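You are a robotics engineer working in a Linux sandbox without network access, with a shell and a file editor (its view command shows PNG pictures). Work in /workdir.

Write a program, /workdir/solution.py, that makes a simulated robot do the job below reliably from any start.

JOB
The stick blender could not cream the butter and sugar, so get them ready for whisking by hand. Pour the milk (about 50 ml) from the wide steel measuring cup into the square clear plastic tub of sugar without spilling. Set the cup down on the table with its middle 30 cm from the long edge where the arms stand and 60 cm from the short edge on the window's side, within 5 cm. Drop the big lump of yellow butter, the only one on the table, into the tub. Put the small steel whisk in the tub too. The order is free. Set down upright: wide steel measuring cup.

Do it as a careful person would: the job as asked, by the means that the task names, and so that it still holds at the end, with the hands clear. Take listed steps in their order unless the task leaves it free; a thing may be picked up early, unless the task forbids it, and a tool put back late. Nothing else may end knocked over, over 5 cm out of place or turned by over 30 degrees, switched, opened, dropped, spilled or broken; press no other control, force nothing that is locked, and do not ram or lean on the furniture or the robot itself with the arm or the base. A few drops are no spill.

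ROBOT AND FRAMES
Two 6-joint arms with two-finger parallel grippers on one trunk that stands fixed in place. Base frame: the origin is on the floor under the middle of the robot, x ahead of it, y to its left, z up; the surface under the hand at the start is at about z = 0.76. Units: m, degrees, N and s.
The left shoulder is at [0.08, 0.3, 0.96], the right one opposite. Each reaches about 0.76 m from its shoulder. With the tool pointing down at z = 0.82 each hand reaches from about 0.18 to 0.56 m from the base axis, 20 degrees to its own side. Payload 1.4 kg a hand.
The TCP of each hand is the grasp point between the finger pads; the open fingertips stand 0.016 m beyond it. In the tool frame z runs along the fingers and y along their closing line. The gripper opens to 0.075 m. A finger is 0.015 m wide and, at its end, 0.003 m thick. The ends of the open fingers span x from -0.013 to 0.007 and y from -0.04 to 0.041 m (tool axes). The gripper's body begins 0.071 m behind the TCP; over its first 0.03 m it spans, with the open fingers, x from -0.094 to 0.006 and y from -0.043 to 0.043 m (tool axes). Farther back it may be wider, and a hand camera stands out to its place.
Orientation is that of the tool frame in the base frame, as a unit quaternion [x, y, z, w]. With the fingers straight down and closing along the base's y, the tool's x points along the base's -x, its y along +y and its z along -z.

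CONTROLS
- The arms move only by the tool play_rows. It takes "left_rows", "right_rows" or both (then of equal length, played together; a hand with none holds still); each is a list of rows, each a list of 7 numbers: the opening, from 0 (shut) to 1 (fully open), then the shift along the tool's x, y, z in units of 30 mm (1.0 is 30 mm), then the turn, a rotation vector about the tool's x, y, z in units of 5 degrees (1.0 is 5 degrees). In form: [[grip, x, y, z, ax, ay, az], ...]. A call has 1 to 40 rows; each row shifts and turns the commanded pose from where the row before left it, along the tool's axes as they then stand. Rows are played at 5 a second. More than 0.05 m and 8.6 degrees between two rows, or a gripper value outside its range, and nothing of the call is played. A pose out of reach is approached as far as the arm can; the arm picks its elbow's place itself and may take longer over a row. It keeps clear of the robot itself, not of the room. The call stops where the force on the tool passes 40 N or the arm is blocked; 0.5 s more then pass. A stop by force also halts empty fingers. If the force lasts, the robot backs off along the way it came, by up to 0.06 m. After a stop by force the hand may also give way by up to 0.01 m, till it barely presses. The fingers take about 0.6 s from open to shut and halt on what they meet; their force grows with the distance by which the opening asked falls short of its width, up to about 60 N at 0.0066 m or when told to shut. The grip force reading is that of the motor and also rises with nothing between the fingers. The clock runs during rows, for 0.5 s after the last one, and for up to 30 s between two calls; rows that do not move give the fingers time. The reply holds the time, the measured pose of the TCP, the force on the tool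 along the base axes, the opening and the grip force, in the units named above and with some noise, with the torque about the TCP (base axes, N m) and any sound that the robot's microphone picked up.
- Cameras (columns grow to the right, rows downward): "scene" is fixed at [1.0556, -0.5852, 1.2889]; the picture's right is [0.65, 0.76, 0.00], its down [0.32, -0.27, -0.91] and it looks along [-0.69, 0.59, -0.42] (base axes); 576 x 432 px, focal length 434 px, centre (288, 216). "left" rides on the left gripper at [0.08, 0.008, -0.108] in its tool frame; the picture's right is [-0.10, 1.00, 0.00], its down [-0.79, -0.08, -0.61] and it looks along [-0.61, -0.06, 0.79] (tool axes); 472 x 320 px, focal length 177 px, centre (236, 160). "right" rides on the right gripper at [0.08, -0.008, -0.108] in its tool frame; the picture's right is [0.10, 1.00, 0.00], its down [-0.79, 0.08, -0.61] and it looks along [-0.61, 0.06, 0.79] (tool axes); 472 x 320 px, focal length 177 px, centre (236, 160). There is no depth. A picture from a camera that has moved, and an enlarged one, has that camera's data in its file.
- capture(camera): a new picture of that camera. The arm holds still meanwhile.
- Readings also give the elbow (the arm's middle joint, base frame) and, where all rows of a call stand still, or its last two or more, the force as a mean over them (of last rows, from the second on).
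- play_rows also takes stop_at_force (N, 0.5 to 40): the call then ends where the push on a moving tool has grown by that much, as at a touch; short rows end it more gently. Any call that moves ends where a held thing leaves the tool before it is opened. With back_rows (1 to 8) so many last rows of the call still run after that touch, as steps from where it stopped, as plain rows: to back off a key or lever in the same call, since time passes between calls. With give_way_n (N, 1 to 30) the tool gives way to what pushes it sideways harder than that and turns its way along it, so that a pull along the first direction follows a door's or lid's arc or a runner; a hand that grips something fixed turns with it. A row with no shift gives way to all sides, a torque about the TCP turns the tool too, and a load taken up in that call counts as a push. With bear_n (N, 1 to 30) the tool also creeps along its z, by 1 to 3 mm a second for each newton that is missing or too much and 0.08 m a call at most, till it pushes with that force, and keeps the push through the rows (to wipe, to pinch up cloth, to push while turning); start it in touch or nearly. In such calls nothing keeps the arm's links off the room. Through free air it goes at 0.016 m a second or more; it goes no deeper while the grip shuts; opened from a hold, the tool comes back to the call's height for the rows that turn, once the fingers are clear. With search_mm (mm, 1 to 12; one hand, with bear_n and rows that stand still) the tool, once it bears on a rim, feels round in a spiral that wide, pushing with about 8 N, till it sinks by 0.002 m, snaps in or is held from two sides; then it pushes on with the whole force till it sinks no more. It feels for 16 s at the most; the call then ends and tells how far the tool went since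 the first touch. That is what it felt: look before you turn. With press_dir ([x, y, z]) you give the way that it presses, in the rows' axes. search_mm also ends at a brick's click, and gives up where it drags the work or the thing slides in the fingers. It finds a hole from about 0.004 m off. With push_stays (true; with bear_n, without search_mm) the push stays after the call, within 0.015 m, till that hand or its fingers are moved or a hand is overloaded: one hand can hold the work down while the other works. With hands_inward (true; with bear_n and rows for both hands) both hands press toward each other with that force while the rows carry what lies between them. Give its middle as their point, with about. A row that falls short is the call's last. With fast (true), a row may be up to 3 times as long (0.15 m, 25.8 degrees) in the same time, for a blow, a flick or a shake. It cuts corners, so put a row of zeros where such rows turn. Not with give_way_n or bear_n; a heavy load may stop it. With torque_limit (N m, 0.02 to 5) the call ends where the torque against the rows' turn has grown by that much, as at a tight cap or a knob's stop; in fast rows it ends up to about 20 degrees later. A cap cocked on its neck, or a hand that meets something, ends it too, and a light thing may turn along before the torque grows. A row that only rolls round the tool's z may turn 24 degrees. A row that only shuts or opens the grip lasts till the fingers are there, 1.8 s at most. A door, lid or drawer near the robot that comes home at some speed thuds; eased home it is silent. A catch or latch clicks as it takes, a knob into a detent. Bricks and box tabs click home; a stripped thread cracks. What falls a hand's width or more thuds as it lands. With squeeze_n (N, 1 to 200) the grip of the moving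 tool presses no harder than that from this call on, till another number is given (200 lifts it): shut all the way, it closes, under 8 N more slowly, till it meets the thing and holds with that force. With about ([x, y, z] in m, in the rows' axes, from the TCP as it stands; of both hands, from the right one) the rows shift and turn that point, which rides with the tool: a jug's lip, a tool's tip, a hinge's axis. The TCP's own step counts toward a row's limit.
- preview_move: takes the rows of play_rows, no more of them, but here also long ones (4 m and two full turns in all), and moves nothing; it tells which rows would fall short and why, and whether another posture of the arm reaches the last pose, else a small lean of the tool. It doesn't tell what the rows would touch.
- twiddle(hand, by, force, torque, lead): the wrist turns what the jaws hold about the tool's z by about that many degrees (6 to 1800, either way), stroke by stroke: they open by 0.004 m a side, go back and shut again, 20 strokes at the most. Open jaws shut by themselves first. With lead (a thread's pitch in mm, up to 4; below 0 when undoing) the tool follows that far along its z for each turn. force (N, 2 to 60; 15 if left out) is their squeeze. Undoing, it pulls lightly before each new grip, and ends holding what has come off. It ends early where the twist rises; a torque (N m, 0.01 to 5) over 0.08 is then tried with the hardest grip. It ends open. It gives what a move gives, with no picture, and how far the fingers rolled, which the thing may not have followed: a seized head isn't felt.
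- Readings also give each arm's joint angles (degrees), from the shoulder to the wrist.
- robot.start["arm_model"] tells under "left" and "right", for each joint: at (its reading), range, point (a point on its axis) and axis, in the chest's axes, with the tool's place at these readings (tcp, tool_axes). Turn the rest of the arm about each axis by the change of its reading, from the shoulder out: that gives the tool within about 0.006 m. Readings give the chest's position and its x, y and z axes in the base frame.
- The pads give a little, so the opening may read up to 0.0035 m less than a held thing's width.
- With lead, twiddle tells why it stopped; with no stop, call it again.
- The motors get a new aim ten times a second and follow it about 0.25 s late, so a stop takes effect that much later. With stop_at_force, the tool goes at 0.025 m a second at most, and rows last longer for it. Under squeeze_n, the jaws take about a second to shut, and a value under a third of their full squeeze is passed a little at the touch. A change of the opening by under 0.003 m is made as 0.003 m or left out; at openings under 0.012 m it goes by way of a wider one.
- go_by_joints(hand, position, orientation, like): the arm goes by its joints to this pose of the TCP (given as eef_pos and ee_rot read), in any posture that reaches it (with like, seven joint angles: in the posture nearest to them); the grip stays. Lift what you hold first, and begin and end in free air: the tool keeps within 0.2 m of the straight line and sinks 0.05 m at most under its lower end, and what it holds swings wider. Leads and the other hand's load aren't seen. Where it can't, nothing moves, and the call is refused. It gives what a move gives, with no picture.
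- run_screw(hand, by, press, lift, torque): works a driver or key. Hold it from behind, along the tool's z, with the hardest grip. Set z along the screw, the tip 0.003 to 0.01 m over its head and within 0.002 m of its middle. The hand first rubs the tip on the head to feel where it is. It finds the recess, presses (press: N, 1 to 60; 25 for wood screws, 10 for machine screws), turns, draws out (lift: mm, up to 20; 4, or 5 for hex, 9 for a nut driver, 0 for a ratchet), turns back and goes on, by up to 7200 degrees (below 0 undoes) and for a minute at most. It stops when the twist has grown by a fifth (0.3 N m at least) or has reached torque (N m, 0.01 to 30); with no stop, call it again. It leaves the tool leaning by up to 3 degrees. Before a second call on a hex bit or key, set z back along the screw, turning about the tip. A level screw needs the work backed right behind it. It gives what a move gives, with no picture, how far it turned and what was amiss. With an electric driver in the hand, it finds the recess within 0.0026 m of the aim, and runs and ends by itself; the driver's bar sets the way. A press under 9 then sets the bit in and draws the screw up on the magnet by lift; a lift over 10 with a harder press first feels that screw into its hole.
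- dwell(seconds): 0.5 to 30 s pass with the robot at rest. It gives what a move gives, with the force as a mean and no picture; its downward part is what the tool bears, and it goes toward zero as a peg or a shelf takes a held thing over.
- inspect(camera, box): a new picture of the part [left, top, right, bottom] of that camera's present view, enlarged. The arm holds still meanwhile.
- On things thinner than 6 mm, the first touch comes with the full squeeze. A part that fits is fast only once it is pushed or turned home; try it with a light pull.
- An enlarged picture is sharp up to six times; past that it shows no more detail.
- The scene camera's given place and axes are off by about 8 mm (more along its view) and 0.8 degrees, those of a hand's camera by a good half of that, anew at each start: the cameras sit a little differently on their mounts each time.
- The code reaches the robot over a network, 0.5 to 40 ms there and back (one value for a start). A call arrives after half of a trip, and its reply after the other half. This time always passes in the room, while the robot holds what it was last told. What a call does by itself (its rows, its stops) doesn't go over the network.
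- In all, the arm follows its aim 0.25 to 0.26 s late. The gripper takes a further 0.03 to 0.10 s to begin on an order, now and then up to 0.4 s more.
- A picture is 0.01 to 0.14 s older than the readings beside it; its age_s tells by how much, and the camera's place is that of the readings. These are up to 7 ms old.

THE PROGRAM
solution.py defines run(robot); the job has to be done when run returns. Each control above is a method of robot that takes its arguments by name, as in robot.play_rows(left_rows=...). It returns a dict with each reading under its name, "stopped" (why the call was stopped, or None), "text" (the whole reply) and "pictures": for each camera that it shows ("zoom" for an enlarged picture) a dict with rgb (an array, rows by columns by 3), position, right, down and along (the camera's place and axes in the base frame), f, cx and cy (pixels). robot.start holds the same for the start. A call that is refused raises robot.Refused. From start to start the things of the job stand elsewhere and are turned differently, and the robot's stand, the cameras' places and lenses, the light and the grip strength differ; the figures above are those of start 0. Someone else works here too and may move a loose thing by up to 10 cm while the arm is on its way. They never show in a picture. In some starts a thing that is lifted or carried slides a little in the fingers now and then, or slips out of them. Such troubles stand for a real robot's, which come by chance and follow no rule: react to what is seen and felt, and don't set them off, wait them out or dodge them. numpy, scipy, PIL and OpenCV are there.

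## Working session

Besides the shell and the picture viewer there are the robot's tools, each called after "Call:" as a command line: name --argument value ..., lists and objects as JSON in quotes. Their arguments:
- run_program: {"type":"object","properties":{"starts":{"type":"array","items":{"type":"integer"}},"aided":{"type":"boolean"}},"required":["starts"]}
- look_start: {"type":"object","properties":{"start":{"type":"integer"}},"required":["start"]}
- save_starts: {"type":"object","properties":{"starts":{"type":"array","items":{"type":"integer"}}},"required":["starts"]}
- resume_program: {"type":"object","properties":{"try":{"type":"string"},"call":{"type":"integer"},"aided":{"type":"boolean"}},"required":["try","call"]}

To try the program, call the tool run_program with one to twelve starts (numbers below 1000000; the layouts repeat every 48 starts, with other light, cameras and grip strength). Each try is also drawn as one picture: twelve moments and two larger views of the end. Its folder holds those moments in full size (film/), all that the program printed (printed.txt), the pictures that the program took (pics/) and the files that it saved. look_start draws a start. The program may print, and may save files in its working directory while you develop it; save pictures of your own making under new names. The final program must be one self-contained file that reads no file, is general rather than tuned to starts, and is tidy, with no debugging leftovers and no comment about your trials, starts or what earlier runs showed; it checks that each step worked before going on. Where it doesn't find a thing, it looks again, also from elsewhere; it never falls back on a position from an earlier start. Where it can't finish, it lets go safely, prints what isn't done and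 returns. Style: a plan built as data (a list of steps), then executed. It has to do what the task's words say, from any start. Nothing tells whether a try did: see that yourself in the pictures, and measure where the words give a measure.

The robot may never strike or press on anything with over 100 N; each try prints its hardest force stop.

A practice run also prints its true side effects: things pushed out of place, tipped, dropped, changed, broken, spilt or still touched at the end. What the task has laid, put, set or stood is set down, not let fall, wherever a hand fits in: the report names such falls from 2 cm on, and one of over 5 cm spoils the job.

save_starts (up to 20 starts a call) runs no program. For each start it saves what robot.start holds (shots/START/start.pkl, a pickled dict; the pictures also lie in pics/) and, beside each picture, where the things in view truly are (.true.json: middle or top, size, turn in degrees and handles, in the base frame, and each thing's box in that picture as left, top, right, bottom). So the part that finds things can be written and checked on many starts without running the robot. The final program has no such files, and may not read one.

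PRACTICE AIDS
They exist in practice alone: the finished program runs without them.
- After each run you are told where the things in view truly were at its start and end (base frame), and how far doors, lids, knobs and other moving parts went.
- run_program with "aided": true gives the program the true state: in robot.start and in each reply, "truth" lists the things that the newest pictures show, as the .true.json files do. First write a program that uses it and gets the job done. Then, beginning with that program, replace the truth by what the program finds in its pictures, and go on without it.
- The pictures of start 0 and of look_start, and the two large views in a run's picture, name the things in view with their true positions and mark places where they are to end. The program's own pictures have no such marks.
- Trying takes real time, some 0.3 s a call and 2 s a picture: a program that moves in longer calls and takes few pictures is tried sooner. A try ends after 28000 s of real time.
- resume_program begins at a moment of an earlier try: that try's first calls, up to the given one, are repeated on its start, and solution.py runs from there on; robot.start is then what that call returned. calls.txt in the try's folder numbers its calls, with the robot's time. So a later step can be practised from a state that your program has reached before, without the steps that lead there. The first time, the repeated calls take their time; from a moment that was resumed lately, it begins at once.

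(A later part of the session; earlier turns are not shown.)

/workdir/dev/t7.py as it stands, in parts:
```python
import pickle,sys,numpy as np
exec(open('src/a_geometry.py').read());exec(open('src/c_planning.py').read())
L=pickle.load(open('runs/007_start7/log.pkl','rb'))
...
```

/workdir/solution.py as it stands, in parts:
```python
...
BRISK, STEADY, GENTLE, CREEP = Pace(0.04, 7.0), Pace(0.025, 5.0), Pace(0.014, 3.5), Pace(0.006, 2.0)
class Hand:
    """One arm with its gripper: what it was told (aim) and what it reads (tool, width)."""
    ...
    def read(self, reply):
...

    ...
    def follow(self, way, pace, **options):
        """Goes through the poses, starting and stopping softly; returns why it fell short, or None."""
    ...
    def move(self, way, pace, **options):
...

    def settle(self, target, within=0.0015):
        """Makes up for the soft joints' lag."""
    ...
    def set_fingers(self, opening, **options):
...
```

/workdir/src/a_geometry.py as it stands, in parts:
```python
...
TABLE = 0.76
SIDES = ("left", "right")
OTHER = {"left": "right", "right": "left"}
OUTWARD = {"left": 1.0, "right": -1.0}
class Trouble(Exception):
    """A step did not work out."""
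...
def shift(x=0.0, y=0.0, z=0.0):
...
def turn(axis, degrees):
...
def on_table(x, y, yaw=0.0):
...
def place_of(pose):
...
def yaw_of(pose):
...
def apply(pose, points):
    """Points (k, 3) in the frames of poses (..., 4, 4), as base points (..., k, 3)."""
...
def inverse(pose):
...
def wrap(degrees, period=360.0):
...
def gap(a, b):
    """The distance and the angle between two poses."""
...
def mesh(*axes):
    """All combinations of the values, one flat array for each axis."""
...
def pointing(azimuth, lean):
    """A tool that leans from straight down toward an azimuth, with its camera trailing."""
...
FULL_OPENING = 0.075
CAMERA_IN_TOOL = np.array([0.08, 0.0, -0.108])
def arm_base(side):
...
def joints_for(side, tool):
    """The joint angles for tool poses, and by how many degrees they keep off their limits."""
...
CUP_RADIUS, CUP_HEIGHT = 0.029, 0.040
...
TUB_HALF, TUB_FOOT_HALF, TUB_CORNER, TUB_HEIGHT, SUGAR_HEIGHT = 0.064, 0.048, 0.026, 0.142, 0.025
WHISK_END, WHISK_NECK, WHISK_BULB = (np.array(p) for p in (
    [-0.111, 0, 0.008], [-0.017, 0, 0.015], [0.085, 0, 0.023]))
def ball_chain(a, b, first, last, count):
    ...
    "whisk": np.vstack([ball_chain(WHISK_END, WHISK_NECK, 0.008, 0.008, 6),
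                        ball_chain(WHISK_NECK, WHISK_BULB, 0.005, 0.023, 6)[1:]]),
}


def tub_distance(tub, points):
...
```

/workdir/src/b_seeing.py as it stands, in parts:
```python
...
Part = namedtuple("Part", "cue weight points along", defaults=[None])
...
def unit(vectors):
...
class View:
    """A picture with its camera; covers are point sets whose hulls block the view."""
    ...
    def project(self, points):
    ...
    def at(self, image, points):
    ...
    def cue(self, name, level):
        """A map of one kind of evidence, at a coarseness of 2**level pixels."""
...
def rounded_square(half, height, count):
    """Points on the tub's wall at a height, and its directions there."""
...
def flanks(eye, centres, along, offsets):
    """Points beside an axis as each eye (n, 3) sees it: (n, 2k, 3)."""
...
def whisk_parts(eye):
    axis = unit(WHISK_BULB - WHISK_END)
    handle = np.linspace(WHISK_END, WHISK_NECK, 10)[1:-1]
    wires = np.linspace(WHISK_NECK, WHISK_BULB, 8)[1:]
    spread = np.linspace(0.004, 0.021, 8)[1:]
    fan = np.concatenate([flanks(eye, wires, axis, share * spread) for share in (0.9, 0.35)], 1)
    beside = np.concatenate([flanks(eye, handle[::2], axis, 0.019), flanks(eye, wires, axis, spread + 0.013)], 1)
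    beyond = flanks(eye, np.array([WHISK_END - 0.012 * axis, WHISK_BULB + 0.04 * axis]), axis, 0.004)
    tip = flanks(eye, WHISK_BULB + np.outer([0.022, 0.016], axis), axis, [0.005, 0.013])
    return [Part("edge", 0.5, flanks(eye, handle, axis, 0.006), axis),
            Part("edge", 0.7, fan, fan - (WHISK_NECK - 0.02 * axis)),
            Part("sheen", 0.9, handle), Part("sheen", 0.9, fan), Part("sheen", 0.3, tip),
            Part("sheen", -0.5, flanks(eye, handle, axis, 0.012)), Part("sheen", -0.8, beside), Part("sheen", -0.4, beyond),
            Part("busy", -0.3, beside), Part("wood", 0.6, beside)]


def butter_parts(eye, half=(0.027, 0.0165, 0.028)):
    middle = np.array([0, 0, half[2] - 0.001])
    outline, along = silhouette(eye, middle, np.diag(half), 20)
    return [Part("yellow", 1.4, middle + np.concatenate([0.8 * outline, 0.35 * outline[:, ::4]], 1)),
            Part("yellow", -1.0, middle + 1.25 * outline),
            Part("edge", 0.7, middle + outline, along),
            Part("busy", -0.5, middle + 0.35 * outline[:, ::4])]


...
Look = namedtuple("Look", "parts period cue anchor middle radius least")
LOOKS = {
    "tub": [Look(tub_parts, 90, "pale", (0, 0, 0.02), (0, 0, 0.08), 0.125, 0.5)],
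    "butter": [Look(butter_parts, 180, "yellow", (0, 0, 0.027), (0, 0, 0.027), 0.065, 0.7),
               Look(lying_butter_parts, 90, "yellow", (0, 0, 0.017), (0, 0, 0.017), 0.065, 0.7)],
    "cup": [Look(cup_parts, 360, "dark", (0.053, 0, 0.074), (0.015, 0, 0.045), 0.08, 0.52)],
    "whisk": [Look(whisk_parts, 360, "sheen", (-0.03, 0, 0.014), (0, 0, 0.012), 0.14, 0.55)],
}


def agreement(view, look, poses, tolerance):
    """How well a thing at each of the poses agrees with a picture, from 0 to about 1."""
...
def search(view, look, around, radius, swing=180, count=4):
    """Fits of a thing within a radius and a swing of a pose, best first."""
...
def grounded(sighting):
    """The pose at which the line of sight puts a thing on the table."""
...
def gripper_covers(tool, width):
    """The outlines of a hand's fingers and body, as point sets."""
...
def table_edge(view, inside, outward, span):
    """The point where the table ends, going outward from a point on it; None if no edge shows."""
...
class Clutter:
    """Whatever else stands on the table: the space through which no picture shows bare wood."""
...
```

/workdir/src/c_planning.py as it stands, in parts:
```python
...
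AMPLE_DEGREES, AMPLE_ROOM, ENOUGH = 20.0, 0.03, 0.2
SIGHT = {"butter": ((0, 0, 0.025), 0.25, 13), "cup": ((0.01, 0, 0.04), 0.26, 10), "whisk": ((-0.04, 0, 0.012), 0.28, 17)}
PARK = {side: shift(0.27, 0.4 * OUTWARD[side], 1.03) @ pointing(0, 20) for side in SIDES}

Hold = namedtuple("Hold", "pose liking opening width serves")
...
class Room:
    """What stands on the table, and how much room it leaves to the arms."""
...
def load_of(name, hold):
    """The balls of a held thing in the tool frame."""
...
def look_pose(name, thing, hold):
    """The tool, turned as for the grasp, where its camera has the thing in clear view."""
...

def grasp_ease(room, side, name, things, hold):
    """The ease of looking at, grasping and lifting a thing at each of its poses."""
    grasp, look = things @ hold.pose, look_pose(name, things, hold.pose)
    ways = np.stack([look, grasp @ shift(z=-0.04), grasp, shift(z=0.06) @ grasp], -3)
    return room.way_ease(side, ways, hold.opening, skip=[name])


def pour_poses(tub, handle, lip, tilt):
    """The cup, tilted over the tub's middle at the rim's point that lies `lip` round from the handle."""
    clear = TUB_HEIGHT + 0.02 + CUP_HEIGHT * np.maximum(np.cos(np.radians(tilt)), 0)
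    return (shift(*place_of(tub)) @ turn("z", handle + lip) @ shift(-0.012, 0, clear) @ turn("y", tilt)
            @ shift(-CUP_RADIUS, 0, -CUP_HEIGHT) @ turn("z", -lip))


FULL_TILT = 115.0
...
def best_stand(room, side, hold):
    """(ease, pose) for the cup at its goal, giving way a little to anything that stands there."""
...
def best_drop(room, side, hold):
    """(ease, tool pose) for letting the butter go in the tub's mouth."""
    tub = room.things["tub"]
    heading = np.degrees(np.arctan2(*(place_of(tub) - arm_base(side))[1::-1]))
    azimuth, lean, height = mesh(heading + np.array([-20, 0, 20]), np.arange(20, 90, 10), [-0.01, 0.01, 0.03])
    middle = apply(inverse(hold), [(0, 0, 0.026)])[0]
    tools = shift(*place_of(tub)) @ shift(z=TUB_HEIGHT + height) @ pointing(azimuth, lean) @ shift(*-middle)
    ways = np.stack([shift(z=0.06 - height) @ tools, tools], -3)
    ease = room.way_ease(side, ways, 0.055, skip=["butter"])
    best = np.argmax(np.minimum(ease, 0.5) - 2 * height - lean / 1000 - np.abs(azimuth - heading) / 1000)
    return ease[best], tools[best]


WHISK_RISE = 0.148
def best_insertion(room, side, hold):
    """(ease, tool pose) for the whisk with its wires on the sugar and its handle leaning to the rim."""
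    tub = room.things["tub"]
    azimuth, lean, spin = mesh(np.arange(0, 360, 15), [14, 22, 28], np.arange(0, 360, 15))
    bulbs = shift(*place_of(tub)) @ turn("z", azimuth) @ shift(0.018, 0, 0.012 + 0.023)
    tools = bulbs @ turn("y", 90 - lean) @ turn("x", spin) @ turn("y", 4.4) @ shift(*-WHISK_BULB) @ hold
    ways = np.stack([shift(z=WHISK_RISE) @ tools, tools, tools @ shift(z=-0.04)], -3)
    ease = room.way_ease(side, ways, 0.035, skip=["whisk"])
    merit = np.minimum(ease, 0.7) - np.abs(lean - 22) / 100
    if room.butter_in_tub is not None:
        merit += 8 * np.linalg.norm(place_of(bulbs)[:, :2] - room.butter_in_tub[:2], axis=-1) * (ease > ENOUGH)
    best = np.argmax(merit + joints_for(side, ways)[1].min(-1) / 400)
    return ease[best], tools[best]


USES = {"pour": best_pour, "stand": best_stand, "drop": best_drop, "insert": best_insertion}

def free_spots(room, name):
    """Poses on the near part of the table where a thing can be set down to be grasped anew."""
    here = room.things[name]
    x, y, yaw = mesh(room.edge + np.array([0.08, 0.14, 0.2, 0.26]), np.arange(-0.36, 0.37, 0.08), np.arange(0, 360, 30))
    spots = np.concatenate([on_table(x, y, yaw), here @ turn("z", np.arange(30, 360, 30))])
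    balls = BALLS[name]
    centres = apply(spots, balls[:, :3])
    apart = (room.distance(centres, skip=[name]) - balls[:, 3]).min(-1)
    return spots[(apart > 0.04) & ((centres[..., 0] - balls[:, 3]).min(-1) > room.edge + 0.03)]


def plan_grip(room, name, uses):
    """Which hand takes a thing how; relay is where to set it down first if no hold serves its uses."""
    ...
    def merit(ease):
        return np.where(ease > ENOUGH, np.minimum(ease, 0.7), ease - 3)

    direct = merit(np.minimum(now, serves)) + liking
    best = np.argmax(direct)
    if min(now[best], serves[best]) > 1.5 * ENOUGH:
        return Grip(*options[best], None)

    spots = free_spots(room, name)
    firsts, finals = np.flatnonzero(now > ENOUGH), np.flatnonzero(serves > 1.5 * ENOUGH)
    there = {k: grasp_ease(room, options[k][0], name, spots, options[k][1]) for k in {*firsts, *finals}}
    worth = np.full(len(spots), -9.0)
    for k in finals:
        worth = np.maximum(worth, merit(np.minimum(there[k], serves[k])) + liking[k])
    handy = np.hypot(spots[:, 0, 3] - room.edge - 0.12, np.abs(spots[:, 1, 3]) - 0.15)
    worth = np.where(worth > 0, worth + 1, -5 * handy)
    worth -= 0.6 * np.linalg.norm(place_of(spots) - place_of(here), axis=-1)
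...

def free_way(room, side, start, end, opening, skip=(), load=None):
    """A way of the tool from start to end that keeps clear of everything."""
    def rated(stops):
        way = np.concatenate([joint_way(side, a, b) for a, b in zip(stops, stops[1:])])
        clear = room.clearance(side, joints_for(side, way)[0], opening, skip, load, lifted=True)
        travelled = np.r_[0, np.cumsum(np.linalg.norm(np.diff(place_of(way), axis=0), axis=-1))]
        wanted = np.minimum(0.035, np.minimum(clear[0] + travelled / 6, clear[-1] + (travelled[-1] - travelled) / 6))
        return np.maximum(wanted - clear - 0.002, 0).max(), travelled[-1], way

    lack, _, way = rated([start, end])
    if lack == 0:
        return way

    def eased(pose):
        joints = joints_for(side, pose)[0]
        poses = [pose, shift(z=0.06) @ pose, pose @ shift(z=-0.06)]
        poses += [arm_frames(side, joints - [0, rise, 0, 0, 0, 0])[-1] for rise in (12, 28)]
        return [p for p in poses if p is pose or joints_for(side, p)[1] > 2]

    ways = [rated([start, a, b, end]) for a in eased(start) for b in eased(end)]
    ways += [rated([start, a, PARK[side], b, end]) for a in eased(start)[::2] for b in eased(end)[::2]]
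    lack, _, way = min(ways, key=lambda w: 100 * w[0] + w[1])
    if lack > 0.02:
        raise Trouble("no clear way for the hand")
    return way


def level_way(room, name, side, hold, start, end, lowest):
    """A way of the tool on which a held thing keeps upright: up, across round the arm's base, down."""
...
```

View /workdir/v/a.png

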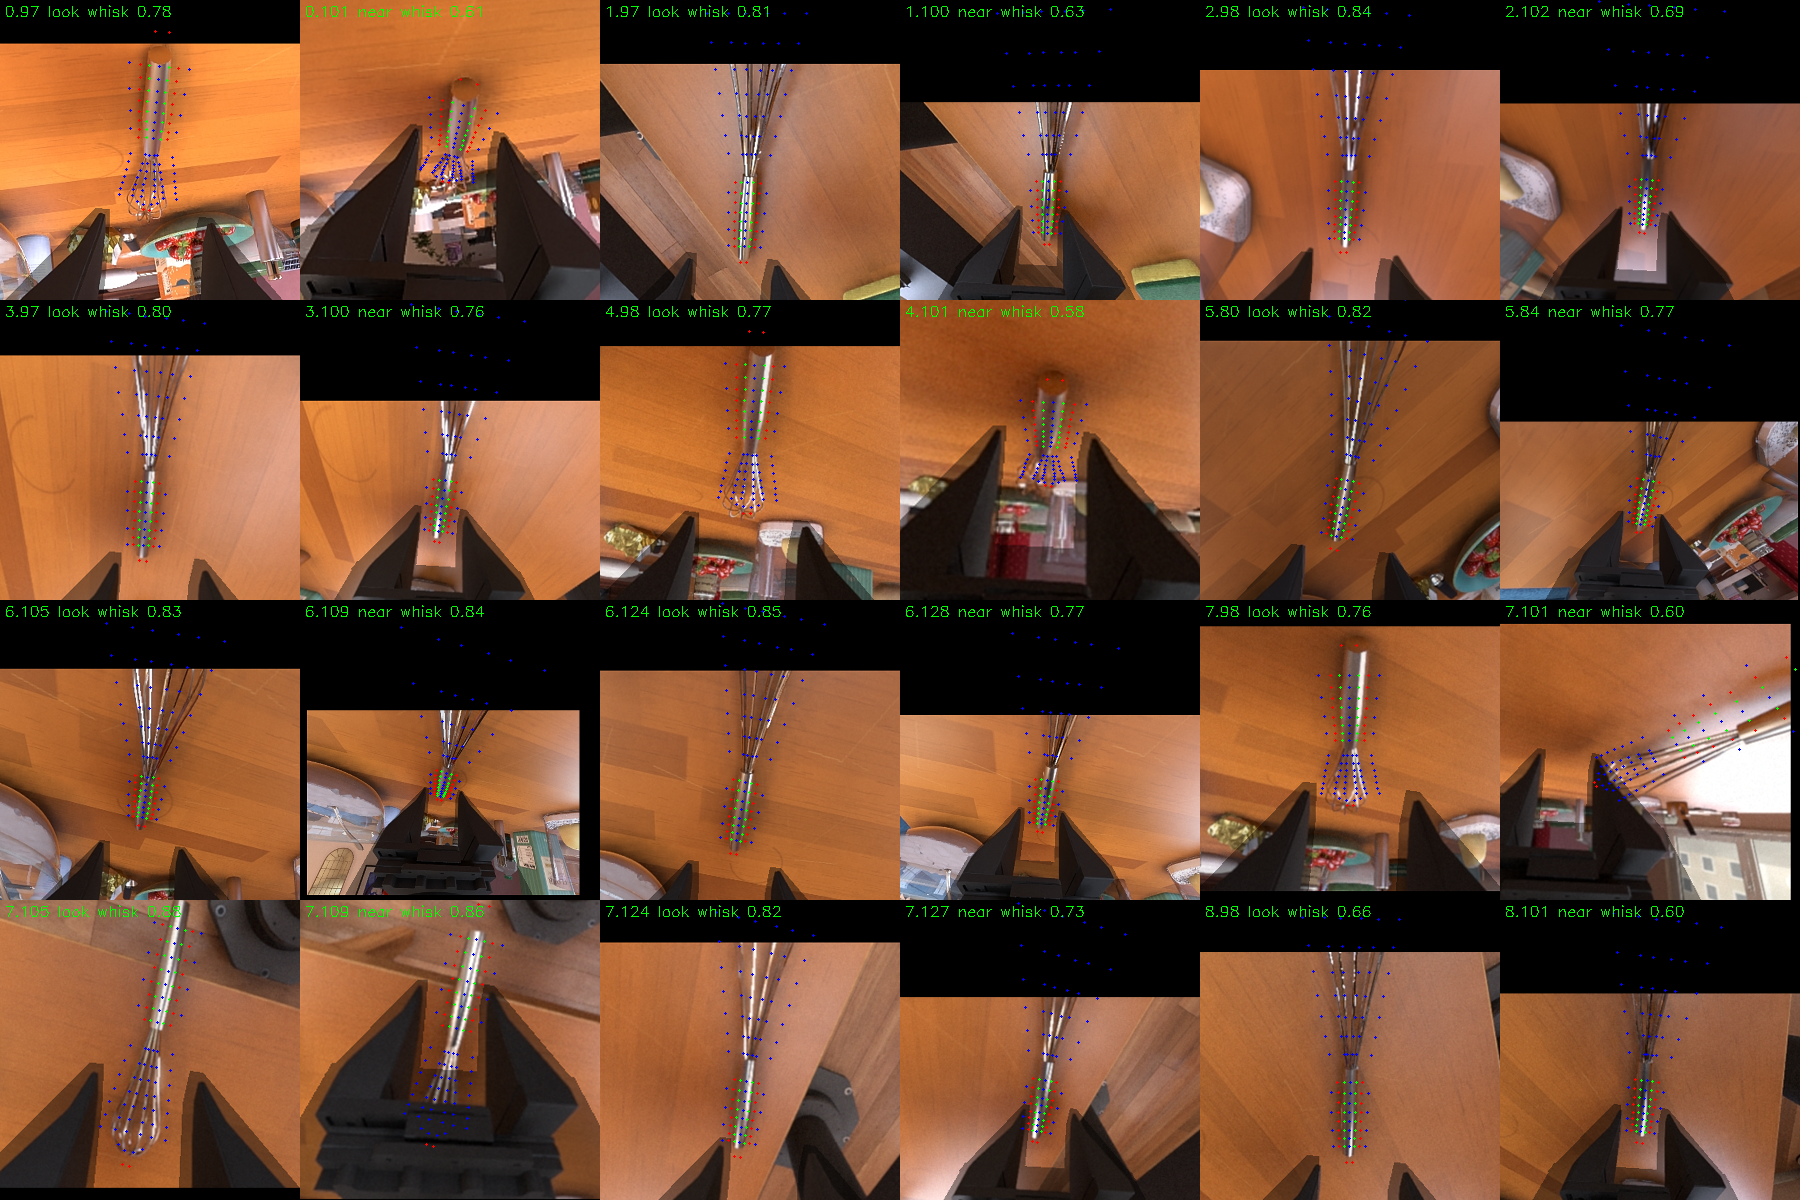

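```bash
cd /workdir && python3 - <<'E'
p='src/b_seeing.py';s=open(p).read()
s=s.replace('''    beyond = flanks(eye, np.array([WHISK_END - 0.012 * axis, WHISK_BULB + 0.04 * axis]), axis, 0.004)
    tip = flanks(eye, WHISK_BULB + np.outer([0.022, 0.016], axis), axis, [0.005, 0.013])
''','''    ends, outward = np.array([WHISK_END, WHISK_BULB + 0.026 * axis])[:, None], np.array([-axis, axis])[:, None]
    beyond = flanks(eye, (ends + outward * [[0.008], [0.016]]).reshape(-1, 3), axis, 0.003)
    tip = flanks(eye, (ends - outward * [[0.004], [0.01]]).reshape(-1, 3), axis, [0.002, 0.002, 0.005, 0.013])
''')
s=s.replace('''Part("sheen", 0.3, tip),''','''Part("sheen", 0.5, tip),''').replace('''Part("sheen", -0.4, beyond)''','''Part("sheen", -0.6, beyond)''')
s=s.replace('''def butter_parts(''','''def leaning_whisk_parts(eye):
    axis = unit(WHISK_BULB - WHISK_END)
    handle = np.linspace(WHISK_END, WHISK_NECK, 10)[1:-1]
    wires = np.linspace(WHISK_NECK, WHISK_BULB, 8)[1:]
    fan = np.concatenate([flanks(eye, wires, axis, share * np.linspace(0.006, 0.021, 7)) for share in (0.9, 0.35)], 1)
    return [Part("edge", 0.5, flanks(eye, handle, axis, 0.0065), axis),
            Part("edge", 0.7, fan, fan - (WHISK_NECK - 0.02 * axis))]


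def butter_parts(''')
s=s.replace('''    "whisk": [Look(whisk_parts, 360, "sheen", (-0.03, 0, 0.014), (0, 0, 0.012), 0.14, 0.55)],
}
''','''    "whisk": [Look(whisk_parts, 360, "sheen", (-0.03, 0, 0.014), (0, 0, 0.012), 0.14, 0.55)],
}
LEANING_WHISK = LOOKS["whisk"][0]._replace(parts=leaning_whisk_parts, least=0.4)
''')
s+='''

class Eyes:
    """The three cameras."""

    def __init__(self, robot, hands):
        self.robot, self.hands = robot, hands

    def view(self, camera, box=None):
        if box is None:
            picture = self.robot.capture(camera=camera)["pictures"][camera]
        else:
            picture = self.robot.inspect(camera=camera, box=box)["pictures"]["zoom"]
        return View(picture, [cover for hand in self.hands.values() for cover in gripper_covers(hand.tool, hand.width)])

    def enlarge(self, camera, view, point, radius):
        """An enlarged picture of a ball round a point in a view."""
        pixel, depth = view.project(point)
        half = view.size * np.clip(view.focal * radius / max(depth, 0.01) / view.size[1], 0.08, 0.5)
        middle = np.clip(pixel, half, view.size - half)
        return self.view(camera, [int(v) for v in (*(middle - half), *(middle + half))])

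    def sight(self, camera, view, name, around, radius):
        """Where a thing is in a view, if an enlarged picture bears it out; else None."""
        fits = [fit for look in LOOKS[name] for fit in search(view, look, around, radius)]
        for fit in sorted(fits, key=lambda fit: -fit.score)[:2]:
            look = fit.look
            if fit.score > 0.85 * look.least:
                close = self.enlarge(camera, view, apply(fit.pose, [look.middle])[0], look.radius)
                better = search(close, look, grounded(fit), 0.008, 45, 2)
                if better and better[0].score > look.least:
                    return better[0]
        return None
'''
open(p,'w').write(s)

p='src/c_planning.py';s=open(p).read()
s=s.replace('''"whisk": ((-0.04, 0, 0.012), 0.28, 17)}''','''"whisk": ((0, 0, 0.012), 0.29, 20)}''')
s=s.replace('''@ pointing(0, 20) for side in SIDES}''','''@ pointing(-25 * OUTWARD[side], 20) for side in SIDES}''')
s=s.replace("clear = TUB_HEIGHT + 0.02 + CUP_HEIGHT * np.maximum(np.cos(np.radians(tilt)), 0)","clear = TUB_HEIGHT + 0.04 + 0.8 * CUP_HEIGHT * np.maximum(np.cos(np.radians(tilt)), 0)")
s=s.replace("np.arange(20, 90, 10), [-0.01, 0.01, 0.03])","np.arange(20, 90, 10), [0.025, 0.04, 0.055])")
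s=s.replace("ways = np.stack([shift(z=0.06 - height) @ tools, tools], -3)","ways = np.stack([shift(z=0.04) @ tools, tools], -3)")
s=s.replace("best = np.argmax(np.minimum(ease, 0.5) - 2 * height","best = np.argmax(np.minimum(ease, 0.8) - 4 * height")
s=s.replace("merit = np.minimum(ease, 0.7) - np.abs(lean - 22) / 100","merit = ease - np.abs(lean - 22) / 100")
s=s.replace('''def grasp_ease(''','''def vantage(room, side, point):
    """A tool pose from which the hand's camera looks down on a point, or None."""
    heading = np.degrees(np.arctan2(*(point - arm_base(side))[1::-1]))
    swing, lean, distance = mesh([-40, -20, 0, 20, 40], np.arange(-10, 60, 10), [0.28, 0.34, 0.42])
    in_tool = CAMERA_IN_TOOL + distance[:, None] * turn("y", -12)[:3, 2]
    tools = shift(*point) @ pointing(heading + swing, lean) @ shift(*-in_tool.T)
    ease = room.ease(side, tools, FULL_OPENING)
    best = np.argmax(np.minimum(ease, 0.6) - lean / 200 - distance - np.abs(swing) / 1000)
    return tools[best] if ease[best] > ENOUGH else None


def grasp_ease(''')
open(p,'w').write(s)
E
cat > src/e_job.py <<'E'


# ---------------------------------------------------------------- the job

GOAL_FROM_LONG_EDGE, GOAL_FROM_SHORT_EDGE = 0.30, 0.60
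SQUEEZE = {"butter": 6, "cup": 35, "whisk": 35}
GRIP_WIDTHS = {"butter": (0.022, 0.068), "cup": (0.008, 0.066), "whisk": (0.008, 0.024)}
ANYWHERE = on_table(0.5, 0.0), 0.7

# Where a hand looks from: x, y to its own side, z, azimuth to its own side, lean.
LOOKOUTS = [(0.28, 0.2, 1.0, 0, 4), (0.44, 0.16, 1.07, -10, 24)]
OTHER_LOOKOUTS = [(0.34, 0.06, 1.06, -25, 8), (0.48, 0.36, 1.08, -45, 14), (0.36, 0.4, 1.02, 10, 8)]

Held = namedtuple("Held", "name hand pose opening")


def lookouts(side, table):
    sign = OUTWARD[side]
    return [shift(x, sign * y, z) @ pointing(sign * azimuth, lean) for x, y, z, azimuth, lean in table] + [PARK[side]]


def consensus(sightings, doubted):
    """The pose on which most cameras agree, from (camera, sighting) pairs."""
    cameras = np.array([camera for camera, _ in sightings])
    poses = np.array([grounded(seen) for _, seen in sightings])
    ranges = np.array([np.linalg.norm(seen.eye - place_of(seen.pose)) for _, seen in sightings])
    merits = np.array([seen.score - 0.8 * seen.look.least for _, seen in sightings])
    for place in doubted:
        merits[np.linalg.norm(place_of(poses) - place, axis=-1) < 0.04] /= 5
    agree = np.linalg.norm(place_of(poses)[:, None] - place_of(poses), axis=-1) < 0.08
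    group = agree[np.argmax(agree @ merits)]
    weights = group / np.where(cameras == "scene", 0.4, ranges) ** 2 / (group @ (cameras[:, None] == cameras)).clip(1)
    return on_table(*np.average(place_of(poses), 0, weights)[:2], yaw_of(poses[np.argmax(group * merits / ranges)]))


class Job:
    def __init__(self, robot):
        self.robot = robot
        self.hands = {side: Hand(robot, side) for side in SIDES}
        self.eyes = Eyes(robot, self.hands)
        self.room = Room()
        self.held = None
        self.tub_seen = {}
        self.doubted = {name: [] for name in LOOKS}
        self.dry_sugar = None
        self.poured = False

    # ---- getting about

    def go(self, hand, tool):
        load = load_of(self.held.name, self.held.pose) if self.held and self.held.hand is hand else None
        if gap(hand.aim, tool) > (1e-4, 0):
            way = free_way(self.room, hand.side, hand.aim, tool, max(hand.width, hand.opening), load=load)
            hand.move(way, BRISK if load is None else STEADY)

    def park(self, *sides):
        for side in sides or SIDES:
            if not (self.held and self.held.hand.side == side):
                self.go(self.hands[side], PARK[side])

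    def look_down_on(self, side, point):
        """A picture of a point from above, or None where the hand can't get there."""
        tool = vantage(self.room, side, point)
        if tool is None:
            return None
        self.park(OTHER[side])
        self.go(self.hands[side], tool)
        return self.eyes.view(side)

    # ---- finding

    def find(self, names):
        """Looks for things from several places, and from more while one is missing; returns the hands' views."""
        sightings, views = {name: [] for name in names}, []

        def look_for_all(camera):
            view = self.eyes.view(camera)
            for name in names:
                seen = self.eyes.sight(camera, view, name, *ANYWHERE)
                if seen and not self.lies_in_tub(name, seen, sightings.get("tub")):
                    sightings[name].append((camera, seen))
            return view

        for table in (LOOKOUTS, OTHER_LOOKOUTS):
            for side in sorted(SIDES, key=lambda side: -gap(self.hands[side].aim, PARK[side])[0]):
                for tool in lookouts(side, table):
                    self.go(self.hands[side], tool)
                    views.append(look_for_all(side))
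            look_for_all("scene")
            if all(len(found) > 1 for found in sightings.values()):
                break
        for name, found in sightings.items():
            if found:
                self.room.things[name] = consensus(found, self.doubted[name])
        return views

    def lies_in_tub(self, name, seen, tub_sightings):
        """Whether a sighting falls where the tub is, whose walls look much like steel."""
        tub = consensus(tub_sightings, []) if tub_sightings else self.room.things.get("tub")
        return name != "tub" and tub is not None and gap(tub, grounded(seen))[0] < 0.05

    def survey(self):
        views = self.find(list(LOOKS))
        edges = [table_edge(view, (0.42, view.eye[1]), (-1, 0), 0.3) for view in views if view.eye[0] < 0.21]
        edges = [point[0] for point in edges if point is not None]
        if "tub" not in self.room.things or not edges:
            raise Trouble("the tub or the table's long edge was not found")
        self.room.edge = np.median(edges)
        self.room.clutter = Clutter(views, self.room)
        for camera in ("scene", *SIDES):
            seen = self.eyes.sight(camera, self.eyes.view(camera), "tub", self.room.things["tub"], 0.055)
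            if seen:
                self.tub_seen[camera] = seen

    def measure_goal(self):
        """Finds the short edge on the window's side, and from it the cup's place."""
        x, guess, edges = self.room.edge + 0.1, 0.7, []
        for step in (0, 0, 0.1, -0.15):
            view = self.look_down_on("left", np.array([x, guess + step, TABLE]))
            point = view and table_edge(view, (x + 0.17, guess - 0.25), (0, 1), 0.5)
            if point is not None:
                guess = point[1]
                edges.append(guess)
            if len(edges) == 2:
                break
        if not edges:
            raise Trouble("the table's short edge was not found")
        self.room.goal = np.array([self.room.edge + GOAL_FROM_LONG_EDGE, edges[-1] - GOAL_FROM_SHORT_EDGE])

    def watchers(self):
        """The cameras that stand where they stood when they first saw the tub."""
        return [camera for camera in self.tub_seen if camera == "scene" or gap(self.hands[camera].aim, PARK[camera])[0] < 1e-3]

    def follow_tub(self):
        """Keeps the tub's pose up to date; returns whether it has moved."""
        for camera in self.watchers():
            known, view = self.tub_seen[camera], self.eyes.view(camera)
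            before = grounded(known)
            stayed = max([fit.score for fit in search(view, known.look, before, 0.007, 8, 1)
                          if gap(grounded(fit), before)[0] < 0.018], default=0)
            if stayed > 0.85 * known.score:
                return False
            seen = self.eyes.sight(camera, view, "tub", before, 0.14)
            if seen and seen.score > stayed + 0.05:
                step = place_of(grounded(seen)) - place_of(before)
                if np.linalg.norm(step) < 0.018:
                    return False
                self.move_tub(step, yaw_of(seen.pose) - yaw_of(before))
                return True
        return False

    def move_tub(self, step, angle):
        def moved(pose):
            return shift(*step) @ pose @ turn("z", angle)

        self.room.things["tub"] = moved(self.room.things["tub"])
        self.tub_seen = {camera: seen._replace(pose=moved(grounded(seen))) for camera, seen in self.tub_seen.items()}
        self.room.butter_in_tub = None

    def require_tub_in_place(self):
        if self.follow_tub():
            raise Trouble("the tub has been moved")

    def views_of_tub(self):
        """For each camera that has it in sight, an enlarged picture of the tub and its place there."""
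        self.follow_tub()
        views = {}
        for camera in self.watchers():
            known = self.tub_seen[camera]
            view = self.eyes.enlarge(camera, self.eyes.view(camera), place_of(known.pose) + [0, 0, 0.11], 0.15)
            fits = search(view, known.look, known.pose, 0.007, 8, 1)
            if fits and fits[0].score > 0.6 * known.score:
                views[camera] = view, place_of(fits[0].pose)
        return views

    # ---- taking and setting down

    def take(self, name, uses):
        """Ends with the thing held in a way that serves its uses."""
        checked = None
        for _ in range(8):
            if self.held:
                side, pose = self.held.hand.side, self.held.pose
                if self.held.name == name and all(USES[use](self.room, side, pose)[0] > ENOUGH / 2 for use in uses):
                    return
                self.put_aside()
            if name not in self.room.things:
                self.find([name])
            if name not in self.room.things:
                raise Trouble(f"the {name} was not found")
            grip = plan_grip(self.room, name, uses)
            hand = self.hands[grip.side]
            self.park(OTHER[grip.side])
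            seen = self.look_at(hand, name, grip.hold)
            if seen is None:
                continue
            thing = self.close_in(hand, name, grip.hold, seen, checked is not None and gap(checked, seen.pose)[0] < 0.01)
            checked = seen.pose
            if thing is not None and self.grasp(hand, name, grip.hold, thing):
                if grip.relay is None:
                    return
                self.set_down(grip.relay)
        raise Trouble(f"the {name} could not be taken")

    def look_at(self, hand, name, hold):
        """Sights a thing with the hand turned as for the grasp; None if the grasp has to be planned anew."""
        expected = self.room.things[name]
        hand.opening = hold.opening
        self.go(hand, look_pose(name, expected, hold.pose))
        seen = self.eyes.sight(hand.side, self.eyes.view(hand.side), name, expected, 0.17)
        if seen is None:
            self.doubted[name].append(place_of(self.room.things.pop(name)))
            return None
        found = self.room.things[name] = on_table(*place_of(seen.pose)[:2], yaw_of(seen.pose))
        distance, angle = gap(expected, found)
        if distance > 0.03 or angle > 15 or grasp_ease(self.room, hand.side, name, found[None], hold)[0] < 0:
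            return None
        return seen

    def close_in(self, hand, name, hold, seen, trusted):
        """Sights the thing again from just before the grasp; returns its pose, or None if it has gone."""
        start, thing = hand.aim, grounded(seen) if name == "whisk" else seen.pose
        near = thing @ hold.pose @ shift(z=-0.045)
        hand.move([near], STEADY)
        hand.settle(near)
        view = self.eyes.view(hand.side)
        fit = next(iter(search(view, seen.look, thing, 0.015, 6, 3)), seen._replace(score=0))
        rivals = [rival.score for rival in search(view, seen.look, thing, 0.13) if gap(rival.pose, fit.pose)[0] > 0.03]
        if fit.score > max(0.65 * seen.score, max(rivals, default=0) - 0.03) and gap(fit.pose, thing)[0] < 0.03:
            return grounded(fit) if name == "whisk" else fit.pose
        if trusted:
            return thing
        hand.move([start], STEADY)
        return None

    def grasp(self, hand, name, hold, thing):
        """Grasps and lifts a thing; returns whether it is in the hand."""
        tool = thing @ hold.pose
        hand.move([tool @ shift(z=-0.03)], GENTLE)
        hand.settle(tool @ shift(z=-0.03))
        lag = shift(*(place_of(hand.aim) - place_of(hand.tool)))
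        hand.follow([lag @ tool, shift(z=-0.01 * (name == "whisk")) @ lag @ tool], CREEP, stop_at_force=14)
        hand.set_fingers(0, squeeze_n=SQUEEZE[name])
        if name == "whisk":
            thing = shift(z=hand.tool[2, 3] - tool[2, 3]) @ thing
        least, most = GRIP_WIDTHS[name]
        if least < hand.width < most and gap(hand.tool, thing @ hold.pose)[0] < 0.02:
            self.held = Held(name, hand, inverse(thing) @ hand.tool, hold.opening)
            lying = self.room.things.pop(name)
            if not hand.follow([shift(z=0.04) @ hand.tool], CREEP) and hand.width > least:
                return True
            self.room.things[name] = lying
            if hand.width > least:
                hand.follow([tool], CREEP, stop_at_force=10)
        self.let_go(hand, hold.opening)
        return False

    def let_go(self, hand, opening):
        hand.set_fingers(opening)
        self.held = None
        hand.follow([hand.aim @ shift(z=-0.07)], GENTLE)

    def lower(self, tool, beyond):
        """Lowers the held thing to a tool pose, or a little beyond, till it bears."""
        hand = self.held.hand
        for force in (8, 13, 18):
            problem = hand.follow([shift(z=-beyond) @ tool], CREEP, stop_at_force=force)
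            if hand.width < GRIP_WIDTHS[self.held.name][0]:
                raise Trouble(f"the {self.held.name} slipped out")
            if not problem or hand.tool[2, 3] - tool[2, 3] < beyond * force / 12:
                return

    def set_down(self, spot):
        name, hand, pose, opening = self.held
        start, above = hand.aim @ inverse(pose), shift(z=0.035) @ spot
        if name == "cup" or start[2, 2] > 0.98:
            hand.move(level_way(self.room, name, hand.side, pose, start, above, 0.05), GENTLE)
        else:
            self.go(hand, above @ pose)
        hand.settle(above @ pose)
        self.lower(spot @ pose, 0.018)
        self.room.things[name] = spot
        self.let_go(hand, opening)

    def put_aside(self):
        """Sets the held thing down on the nearest free spot."""
        name, hand, pose, opening = self.held
        now = hand.aim @ inverse(pose)
        spots = free_spots(self.room, name, on_table(*place_of(now)[:2], yaw_of(now)))
        ease = grasp_ease(self.room, hand.side, name, spots, Hold(pose, 1, opening, 0, False))
        effort = np.linalg.norm(place_of(spots) - place_of(now), axis=-1) + np.abs(wrap(yaw_of(spots) - yaw_of(now))) / 1000
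        if ease.max(initial=0) <= 0:
            raise Trouble(f"there is no room to set the {name} down")
        self.set_down(spots[np.argmax(np.minimum(ease, 0.6) - effort)])

    def recover(self):
        """After a mishap: if the held thing is gone, the hand opens and the thing is looked for anew."""
        if self.held:
            name, hand = self.held[:2]
            hand.set_fingers(0)
            if hand.width < GRIP_WIDTHS[name][0]:
                hand.set_fingers(self.held.opening)
                self.held = None
                hand.follow([shift(z=0.05) @ hand.aim], GENTLE)

    # ---- at the tub

    def choose(self, use):
        self.follow_tub()
        ease, *choice = USES[use](self.room, self.held.hand.side, self.held.pose)
        if ease <= 0:
            raise Trouble(f"the {self.held.name} can't be brought to the tub in this hold")
        return choice

    def drop_butter(self):
        hand = self.held.hand
        tool, = self.choose("drop")
        self.go(hand, shift(z=0.04) @ tool)
        self.require_tub_in_place()
        hand.move([tool], GENTLE)
        hand.settle(tool)
        self.require_tub_in_place()
        hand.set_fingers(min(hand.width + 0.025, FULL_OPENING))
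        self.held = None
        hand.move([shift(z=0.04) @ tool], GENTLE)
        self.park()

    def pour_milk(self):
        _, hand, pose, _ = self.held
        handle, lip = self.choose("pour")
        self.dry_sugar = self.dry_sugar or self.sugar_whiteness()

        def tilted(tilt):
            return pour_poses(self.room.things["tub"], handle, lip, tilt) @ pose

        above = shift(z=0.015) @ tilted(0) @ inverse(pose)
        hand.move(level_way(self.room, "cup", hand.side, pose, hand.aim @ inverse(pose), above, 0.05), GENTLE)
        self.require_tub_in_place()
        hand.move([tilted(0)], GENTLE)
        hand.settle(tilted(0))
        self.require_tub_in_place()
        tilt = 0
        try:
            for further in (15, 50, 85, FULL_TILT):
                lag = shift(*(place_of(hand.aim) - place_of(tilted(tilt))))
                hand.move(lag @ tilted(np.linspace(tilt, further, 8)), CREEP)
                tilt = further
                hand.settle(tilted(tilt), within=0.005)
            self.robot.dwell(seconds=3)
            self.poured = True
        finally:
            hand.follow([*tilted(np.linspace(tilt, 0, 20)), above @ pose], STEADY)

    def stand_cup(self):
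        ease, spot = best_stand(self.room, self.held.hand.side, self.held.pose)
        if ease <= 0:
            raise Trouble("the cup can't be brought to its place in this hold")
        self.set_down(spot)

    def insert_whisk(self):
        _, hand, pose, _ = self.held
        tool, = self.choose("insert")
        above = shift(z=WHISK_RISE) @ tool
        self.go(hand, above)
        hand.settle(above)
        self.require_tub_in_place()
        try:
            hand.move([shift(z=0.06) @ tool], GENTLE)
            hand.settle(shift(z=0.06) @ tool)
            self.require_tub_in_place()
            self.lower(tool, 0.005)
        except Trouble:
            hand.follow([above], GENTLE)
            raise
        self.room.things["leaning whisk"] = hand.tool @ inverse(pose)
        self.let_go(hand, 0.04)
        self.park()

    # ---- checks

    def knows_the_table(self):
        return self.room.goal is not None and bool(self.tub_seen)

    def butter_is_in_tub(self):
        """Whether the cameras agree on a yellow spot low in the tub."""
        x, y, z = mesh(np.arange(-0.03, 0.031, 0.005), np.arange(-0.03, 0.031, 0.005), [0.035, 0.045])
        spots = np.c_[x, y, z]
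        shown = [view.at(view.cue("yellow", 2), place + spots) for view, place in self.views_of_tub().values()]
        if not shown:
            return False
        evidence = np.mean(shown, 0)
        if evidence.max() < 0.6:
            return False
        self.room.butter_in_tub = place_of(self.room.things["tub"]) + np.average(spots, 0, evidence ** 6)
        return True

    def sugar_whiteness(self):
        """For each camera, how bright the sugar is beside the table round the tub."""
        sugar = np.concatenate([rounded_square(0.04, z, 40)[0] for z in (0.006, 0.012, 0.02)])
        table = rounded_square(0.08, 0, 80)[0]
        return {camera: np.percentile(view.at(view.rgb[..., 1], place + sugar), 60)
                / (np.median(view.at(view.rgb[..., 1], place + table)) + 1)
                for camera, (view, place) in self.views_of_tub().items()}

    def milk_is_in_tub(self):
        """Milk turns the sugar white."""
        if not self.poured:
            return False
        now = self.sugar_whiteness()
        return any(now[camera] > 1.08 * dry for camera, dry in self.dry_sugar.items() if camera in now)

    def cup_is_at_goal(self):
        if self.held and self.held.name == "cup":
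            return False
        goal = on_table(*self.room.goal)
        for side in SIDES:
            view = self.look_down_on(side, place_of(goal) + [0, 0, CUP_HEIGHT])
            seen = view and self.eyes.sight(side, view, "cup", goal, 0.15)
            if seen:
                cup = self.room.things["cup"] = grounded(seen)
                if gap(cup @ shift(x=0.01), goal)[0] < 0.04:
                    return True
        return False

    def whisk_is_in_tub(self):
        """Whether the cameras agree on a whisk that stands in the tub and leans on its rim."""
        x, y, z, azimuth, lean = mesh(*[np.arange(-0.024, 0.025, 0.008)] * 2, [0.04, 0.06, 0.08],
                                      np.arange(0, 360, 10), np.arange(10, 46, 5))
        poses = shift(x, y, z) @ turn("z", azimuth) @ turn("y", 94.4 - lean) @ shift(*-WHISK_BULB)
        scores = [agreement(view, LEANING_WHISK, shift(*place) @ poses, 0.003) for view, place in self.views_of_tub().values()]
        if scores and np.mean(scores, 0).max() > LEANING_WHISK.least:
            return True
        self.room.things.pop("leaning whisk", None)
        return False

    def hands_are_clear(self):
        return self.held is None and all(gap(hand.tool, PARK[side])[0] < 0.05 for side, hand in self.hands.items())

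    def clear_hands(self):
        if self.held:
            self.put_aside()
        self.park()


# ---------------------------------------------------------------- the plan

Step = namedtuple("Step", "what actions check vital", defaults=[False])
PLAN = [
    Step("find the things and the table's edges",
         [(Job.survey,), (Job.measure_goal,)], Job.knows_the_table, vital=True),
    Step("drop the butter into the tub",
         [(Job.take, "butter", ["drop"]), (Job.drop_butter,)], Job.butter_is_in_tub),
    Step("pour the milk into the tub",
         [(Job.take, "cup", ["pour", "stand"]), (Job.pour_milk,)], Job.milk_is_in_tub),
    Step("set the cup down at its place",
         [(Job.take, "cup", ["stand"]), (Job.stand_cup,)], Job.cup_is_at_goal),
    Step("put the whisk into the tub",
         [(Job.take, "whisk", ["insert"]), (Job.insert_whisk,)], Job.whisk_is_in_tub),
    Step("take the hands clear",
         [(Job.clear_hands,)], Job.hands_are_clear),
]
ATTEMPTS = 4


def carry_out(job, step):
    """Does a step till its check holds; returns whether it does."""
    for _ in range(ATTEMPTS):
        try:
            try:
                for action, *arguments in step.actions:
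                    action(job, *arguments)
            except Trouble as trouble:
                print(f"{step.what}: {trouble}")
                job.recover()
                if job.held:
                    continue
                job.park()
            if step.check(job):
                return True
        except Trouble as trouble:
            print(f"{step.what}: {trouble}")
    return False


def run(robot):
    job, undone = Job(robot), []
    for index, step in enumerate(PLAN):
        if not carry_out(job, step):
            undone += PLAN[index:] if step.vital else [step]
            if step.vital:
                break
    for step in undone:
        print(f"Not done: {step.what}")
    if not undone:
        print("All done.")
E
python3 - <<'E'
p='/workdir/src/c_planning.py';s=open(p).read()
s=s.replace('''def free_spots(room, name):
    """Poses on the near part of the table where a thing can be set down to be grasped anew."""
    here = room.things[name]
''','''def free_spots(room, name, here):
    """Poses on the near part of the table where a thing can be set down to be grasped anew."""
''').replace("spots = free_spots(room, name)","spots = free_spots(room, name, here)")
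s=s.replace("def free_way(room, side, start, end, opening, skip=(), load=None):","def free_way(room, side, start, end, opening, load=None):").replace("opening, skip, load, lifted=True)","opening, load=load, lifted=True)")
open(p,'w').write(s)
p='/workdir/src/a_geometry.py';s=open(p).read()
s=s.replace('''                        ball_chain(WHISK_NECK, WHISK_BULB, 0.005, 0.023, 6)[1:]]),
}
''','''                        ball_chain(WHISK_NECK, WHISK_BULB, 0.005, 0.023, 6)[1:]]),
    "leaning whisk": ball_chain(WHISK_END, WHISK_NECK, 0.025, 0.015, 5),
}
''')
open(p,'w').write(s)
E
cat > dev/logger.py <<'E'


# ======== dev logger
import pickle,sys,time,traceback
np.set_printoptions(precision=1,suppress=True,linewidth=200)
NAMES={'butter piece':'butter','clear plastic tub':'tub','wide steel measuring cup':'cup','small steel whisk':'whisk'}
def true_pose(k,t):
    p=on_table(*t['centre'][:2],t['yaw']+{'cup':-90,'butter':90}.get(k,0))
    return p@shift(x=-0.021) if k=='cup' else p
def _tag():
    f=sys._getframe(2);out=[];name=''
    while f:
        if isinstance(f.f_locals.get('self'),Job) and f.f_code.co_name not in('go','look_for_all'):
            out.append(f.f_code.co_name);name=name or (f.f_locals.get('name') if isinstance(f.f_locals.get('name'),str) else '')
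        f=f.f_back
    return ' '.join([out[0] if out else '',name or '-',*out[1:]])
class Log:
    def __init__(s,robot): s.r=robot;s.start=robot.start;s.Refused=robot.Refused;s.L=[('start',{},robot.start)];s.T={};s.corner=None;s.t=0;s.note(robot.start,'');s.E=[]
    def note(s,o,tag):
        s.t=o.get('time',s.t)
        for t in o.get('truth',[]):
            k=NAMES.get(t['name'])
            if t['name']=='sponge' and s.corner is None: s.corner=np.array(t['centre'][:2])+[-0.12,1.25]
            if k:
                if k in s.T and np.linalg.norm(np.subtract(t['centre'],s.T[k]['centre']))>0.004 and not(LOG_JOB and LOG_JOB[0].held and LOG_JOB[0].held.name==k): s.p('TRUE',tag[:22],k,s.T[k]['centre'],'->',t['centre'],t['yaw'],t['tilt'])
                s.T[k]=t
    def p(s,*a): open('dev.txt','a').write(' '.join(map(str,(len(s.L),f't{s.t:.0f}',*a)))+'\n')
    def err(s,k,pose):
        if k not in s.T: return ''
        T=true_pose(k,s.T[k]);return np.r_[(place_of(pose)-place_of(T))*1000,wrap(yaw_of(pose)-yaw_of(T),LOOKS[k][0].period)].round().astype(int)
    def __getattr__(s,n):
        def f(**k):
            tag=_tag()
            try: o=getattr(s.r,n)(**k)
            except s.Refused as e: s.p('REFUSED',n,tag,e);raise
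            s.L.append((n,dict(k,tag=tag),o));s.note(o,tag)
            if o.get('stopped'): s.p('STOP',tag,k.get('stop_at_force'),o['stopped'][:60])
            for x in o:
                if 'heard' in x or 'reach' in x: s.p('!!',tag,x,o[x])
            return o
        return f
LOG_JOB=[];_run=run
def run(robot):
    r=Log(robot);t0=time.process_time()
    def after(cls,n,g):
        f=getattr(cls,n)
        def w(me,*a,**k):
            if cls is Job and not LOG_JOB: LOG_JOB.append(me)
            v=f(me,*a,**k);g(me,v,*a);return v
        setattr(cls,n,w)
        for i,st in enumerate(PLAN): PLAN[i]=st._replace(check=w if st.check is f else st.check,actions=[(w,*a[1:]) if a[0] is f else a for a in st.actions])
    def held(j,t):
        if j.held and j.held.name in r.T:
            n=j.held.name;c={'cup':(0.021,0,0.049),'butter':(0,0,0.028),'whisk':(0,0,0.023)}[n]
            r.p(t,n,'true-believed',((np.array(r.T[n]['centre'])-apply(j.held.hand.tool@inverse(j.held.pose),[c])[0])*1000).round(),'from tub',((np.array(r.T[n]['centre'])-r.T['tub']['centre']-[0,0,.071])*1000).round(),'tilt',r.T[n]['tilt'])
    after(Eyes,'sight',lambda e,v,c,view,n,ar,rad:r.p('  sight',c,n,*((f'{v.score:.2f}',r.err(n,v.pose),'g',r.err(n,grounded(v))[:2]) if v else ['-'])))
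    after(Job,'find',lambda j,v,names:r.p('FOUND',*[f'{n} {r.err(n,j.room.things[n]) if n in j.room.things else None}' for n in names]))
    after(Job,'measure_goal',lambda j,v:r.p('GOAL',j.room.goal.round(3).tolist(),'err',None if r.corner is None else ((j.room.goal-r.corner-[.3,-.6])*1000).round()))
    after(Job,'look_at',lambda j,v,h,n,hold:r.p('look_at',n,h.side,hold.pose[:3,2].round(1),hold.pose[:3,0].round(1),'ok' if v else 'AGAIN'))
    after(Job,'close_in',lambda j,v,h,n,hold,seen,tr:r.p('close_in',n,tr,*(['GONE'] if v is None else ['step',((place_of(v)-place_of(seen.pose))*1000).round(),'err',r.err(n,v)])))
    after(Job,'grasp',lambda j,v,h,n,hold,th:r.p('grasp',n,'ok' if v else 'FAILED',h.width,*(['off',((inverse(hold.pose)@j.held.pose)[:3,3]*1000).round()] if v else [])))
    after(Job,'lower',lambda j,v,tool,b:r.p('lower',j.held.name,'tool-target',((place_of(j.held.hand.tool)-place_of(tool))*1000).round()))
    after(Job,'follow_tub',lambda j,v:(v and r.p('TUB MOVED',r.err('tub',j.room.things['tub']))))
    after(Job,'require_tub_in_place',lambda j,v:held(j,'at tub'))
    after(Job,'choose',lambda j,v,use:r.p('choose',use,round(float(USES[use](j.room,j.held.hand.side,j.held.pose)[0]),2)))
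    after(Job,'sugar_whiteness',lambda j,v:r.p('white',{k:round(float(x),2) for k,x in v.items()}))
    for n in('butter_is_in_tub','milk_is_in_tub','cup_is_at_goal','whisk_is_in_tub'): after(Job,n,lambda j,v,n=n:r.p('CHECK',n,v))
    try: _run(r)
    except Exception: traceback.print_exc(file=sys.stdout)
    finally:
        if r.T:
            T=r.T;c=np.array(T['tub']['centre'])
            r.p('END cup-goal',((np.array(T['cup']['centre'][:2])-r.corner-[.3,-.6])*1000).round(),'axis',((place_of(true_pose('cup',T['cup']))[:2]-r.corner-[.3,-.6])*1000).round(),'tilt',T['cup']['tilt'],'butter',((T['butter']['centre']-c)*1000).round(),'whisk',((T['whisk']['centre']-c)*1000).round())
        r.p('cpu',round(time.process_time()-t0))
        pickle.dump(r.L,open('log.pkl','wb'))
E
cat > dev/build.sh <<'E'
cd /workdir; cat src/*.py > solution.py; [ "$1" = log ] && cat dev/logger.py >> solution.py; python3 -m py_compile solution.py; wc -l solution.py
E
sh dev/build.sh log; cp solution.py /tmp/s.py; cd /tmp && python3 -c "
import s,numpy as np
for side in s.SIDES:
    for T in s.lookouts(side,s.LOOKOUTS+s.OTHER_LOOKOUTS): j,sp=s.joints_for(side,T);print(side,j.round(),sp.round(),s.apply(T,[s.CAMERA_IN_TOOL]).round(2).tolist())
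r=s.Room()
for p in [(.33,.7,.76),(.43,.8,.76),(.38,.9,.76),(.63,.1,.8),(.53,.2,.8)]:
  for side in s.SIDES:
    T=s.vantage(r,side,np.array(p));print(p,side,None if T is None else (T[:3,2].round(2).tolist(),s.apply(T,[s.CAMERA_IN_TOOL]).round(2).tolist()))
"
```

```text
1501 solution.py
left [-22.  -1.  11.  77.   1. -22.] 11.0 [[0.19, 0.2, 1.1]]
left [-21.  22. -32.  77.   4. -10.] 11.0 [[0.32, 0.18, 1.14]]
left [-40.  31. -45.  96.   2. -15.] -8.0 [[0.25, 0.1, 1.16]]
left [  8.  47. -76. 110. -11.  52.] -44.0 [[0.41, 0.43, 1.17]]
left [ 18.  13. -10.  79.  -1.   8.] 9.0 [[0.27, 0.38, 1.12]]
left [ 29. -13.  14.  77. -16.  52.] 11.0 [[0.17, 0.45, 1.1]]
right [22. -1. 11. 77. -1. 22.] 11.0 [[0.19, -0.2, 1.1]]
right [ 21.  22. -32.  77.  -4.  10.] 11.0 [[0.32, -0.18, 1.14]]
right [ 40.  31. -45.  96.  -2.  15.] -8.0 [[0.25, -0.1, 1.16]]
right [ -8.  47. -76. 110.  11. -52.] -44.0 [[0.41, -0.43, 1.17]]
right [-18.  13. -10.  79.   1.  -8.] 9.0 [[0.27, -0.38, 1.12]]
right [-29. -13.  14.  77.  16. -52.] 11.0 [[0.17, -0.45, 1.1]]
(0.33, 0.7, 0.76) left ([0.19, 0.28, -0.94], [[0.25, 0.58, 1.0]])
(0.33, 0.7, 0.76) right None
(0.43, 0.8, 0.76) left ([0.3, 0.4, -0.87], [[0.32, 0.65, 0.97]])
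(0.43, 0.8, 0.76) right None
(0.38, 0.9, 0.76) left ([0.3, 0.57, -0.77], [[0.28, 0.71, 0.93]])
(0.38, 0.9, 0.76) right None
(0.63, 0.1, 0.8) left ([0.47, -0.17, -0.87], [[0.45, 0.16, 1.01]])
(0.63, 0.1, 0.8) right ([0.63, 0.44, -0.64], [[0.43, -0.04, 0.93]])
(0.53, 0.2, 0.8) left ([0.33, -0.07, -0.94], [[0.38, 0.23, 1.04]])
(0.53, 0.2, 0.8) right ([0.44, 0.47, -0.77], [[0.38, 0.04, 0.97]])
```

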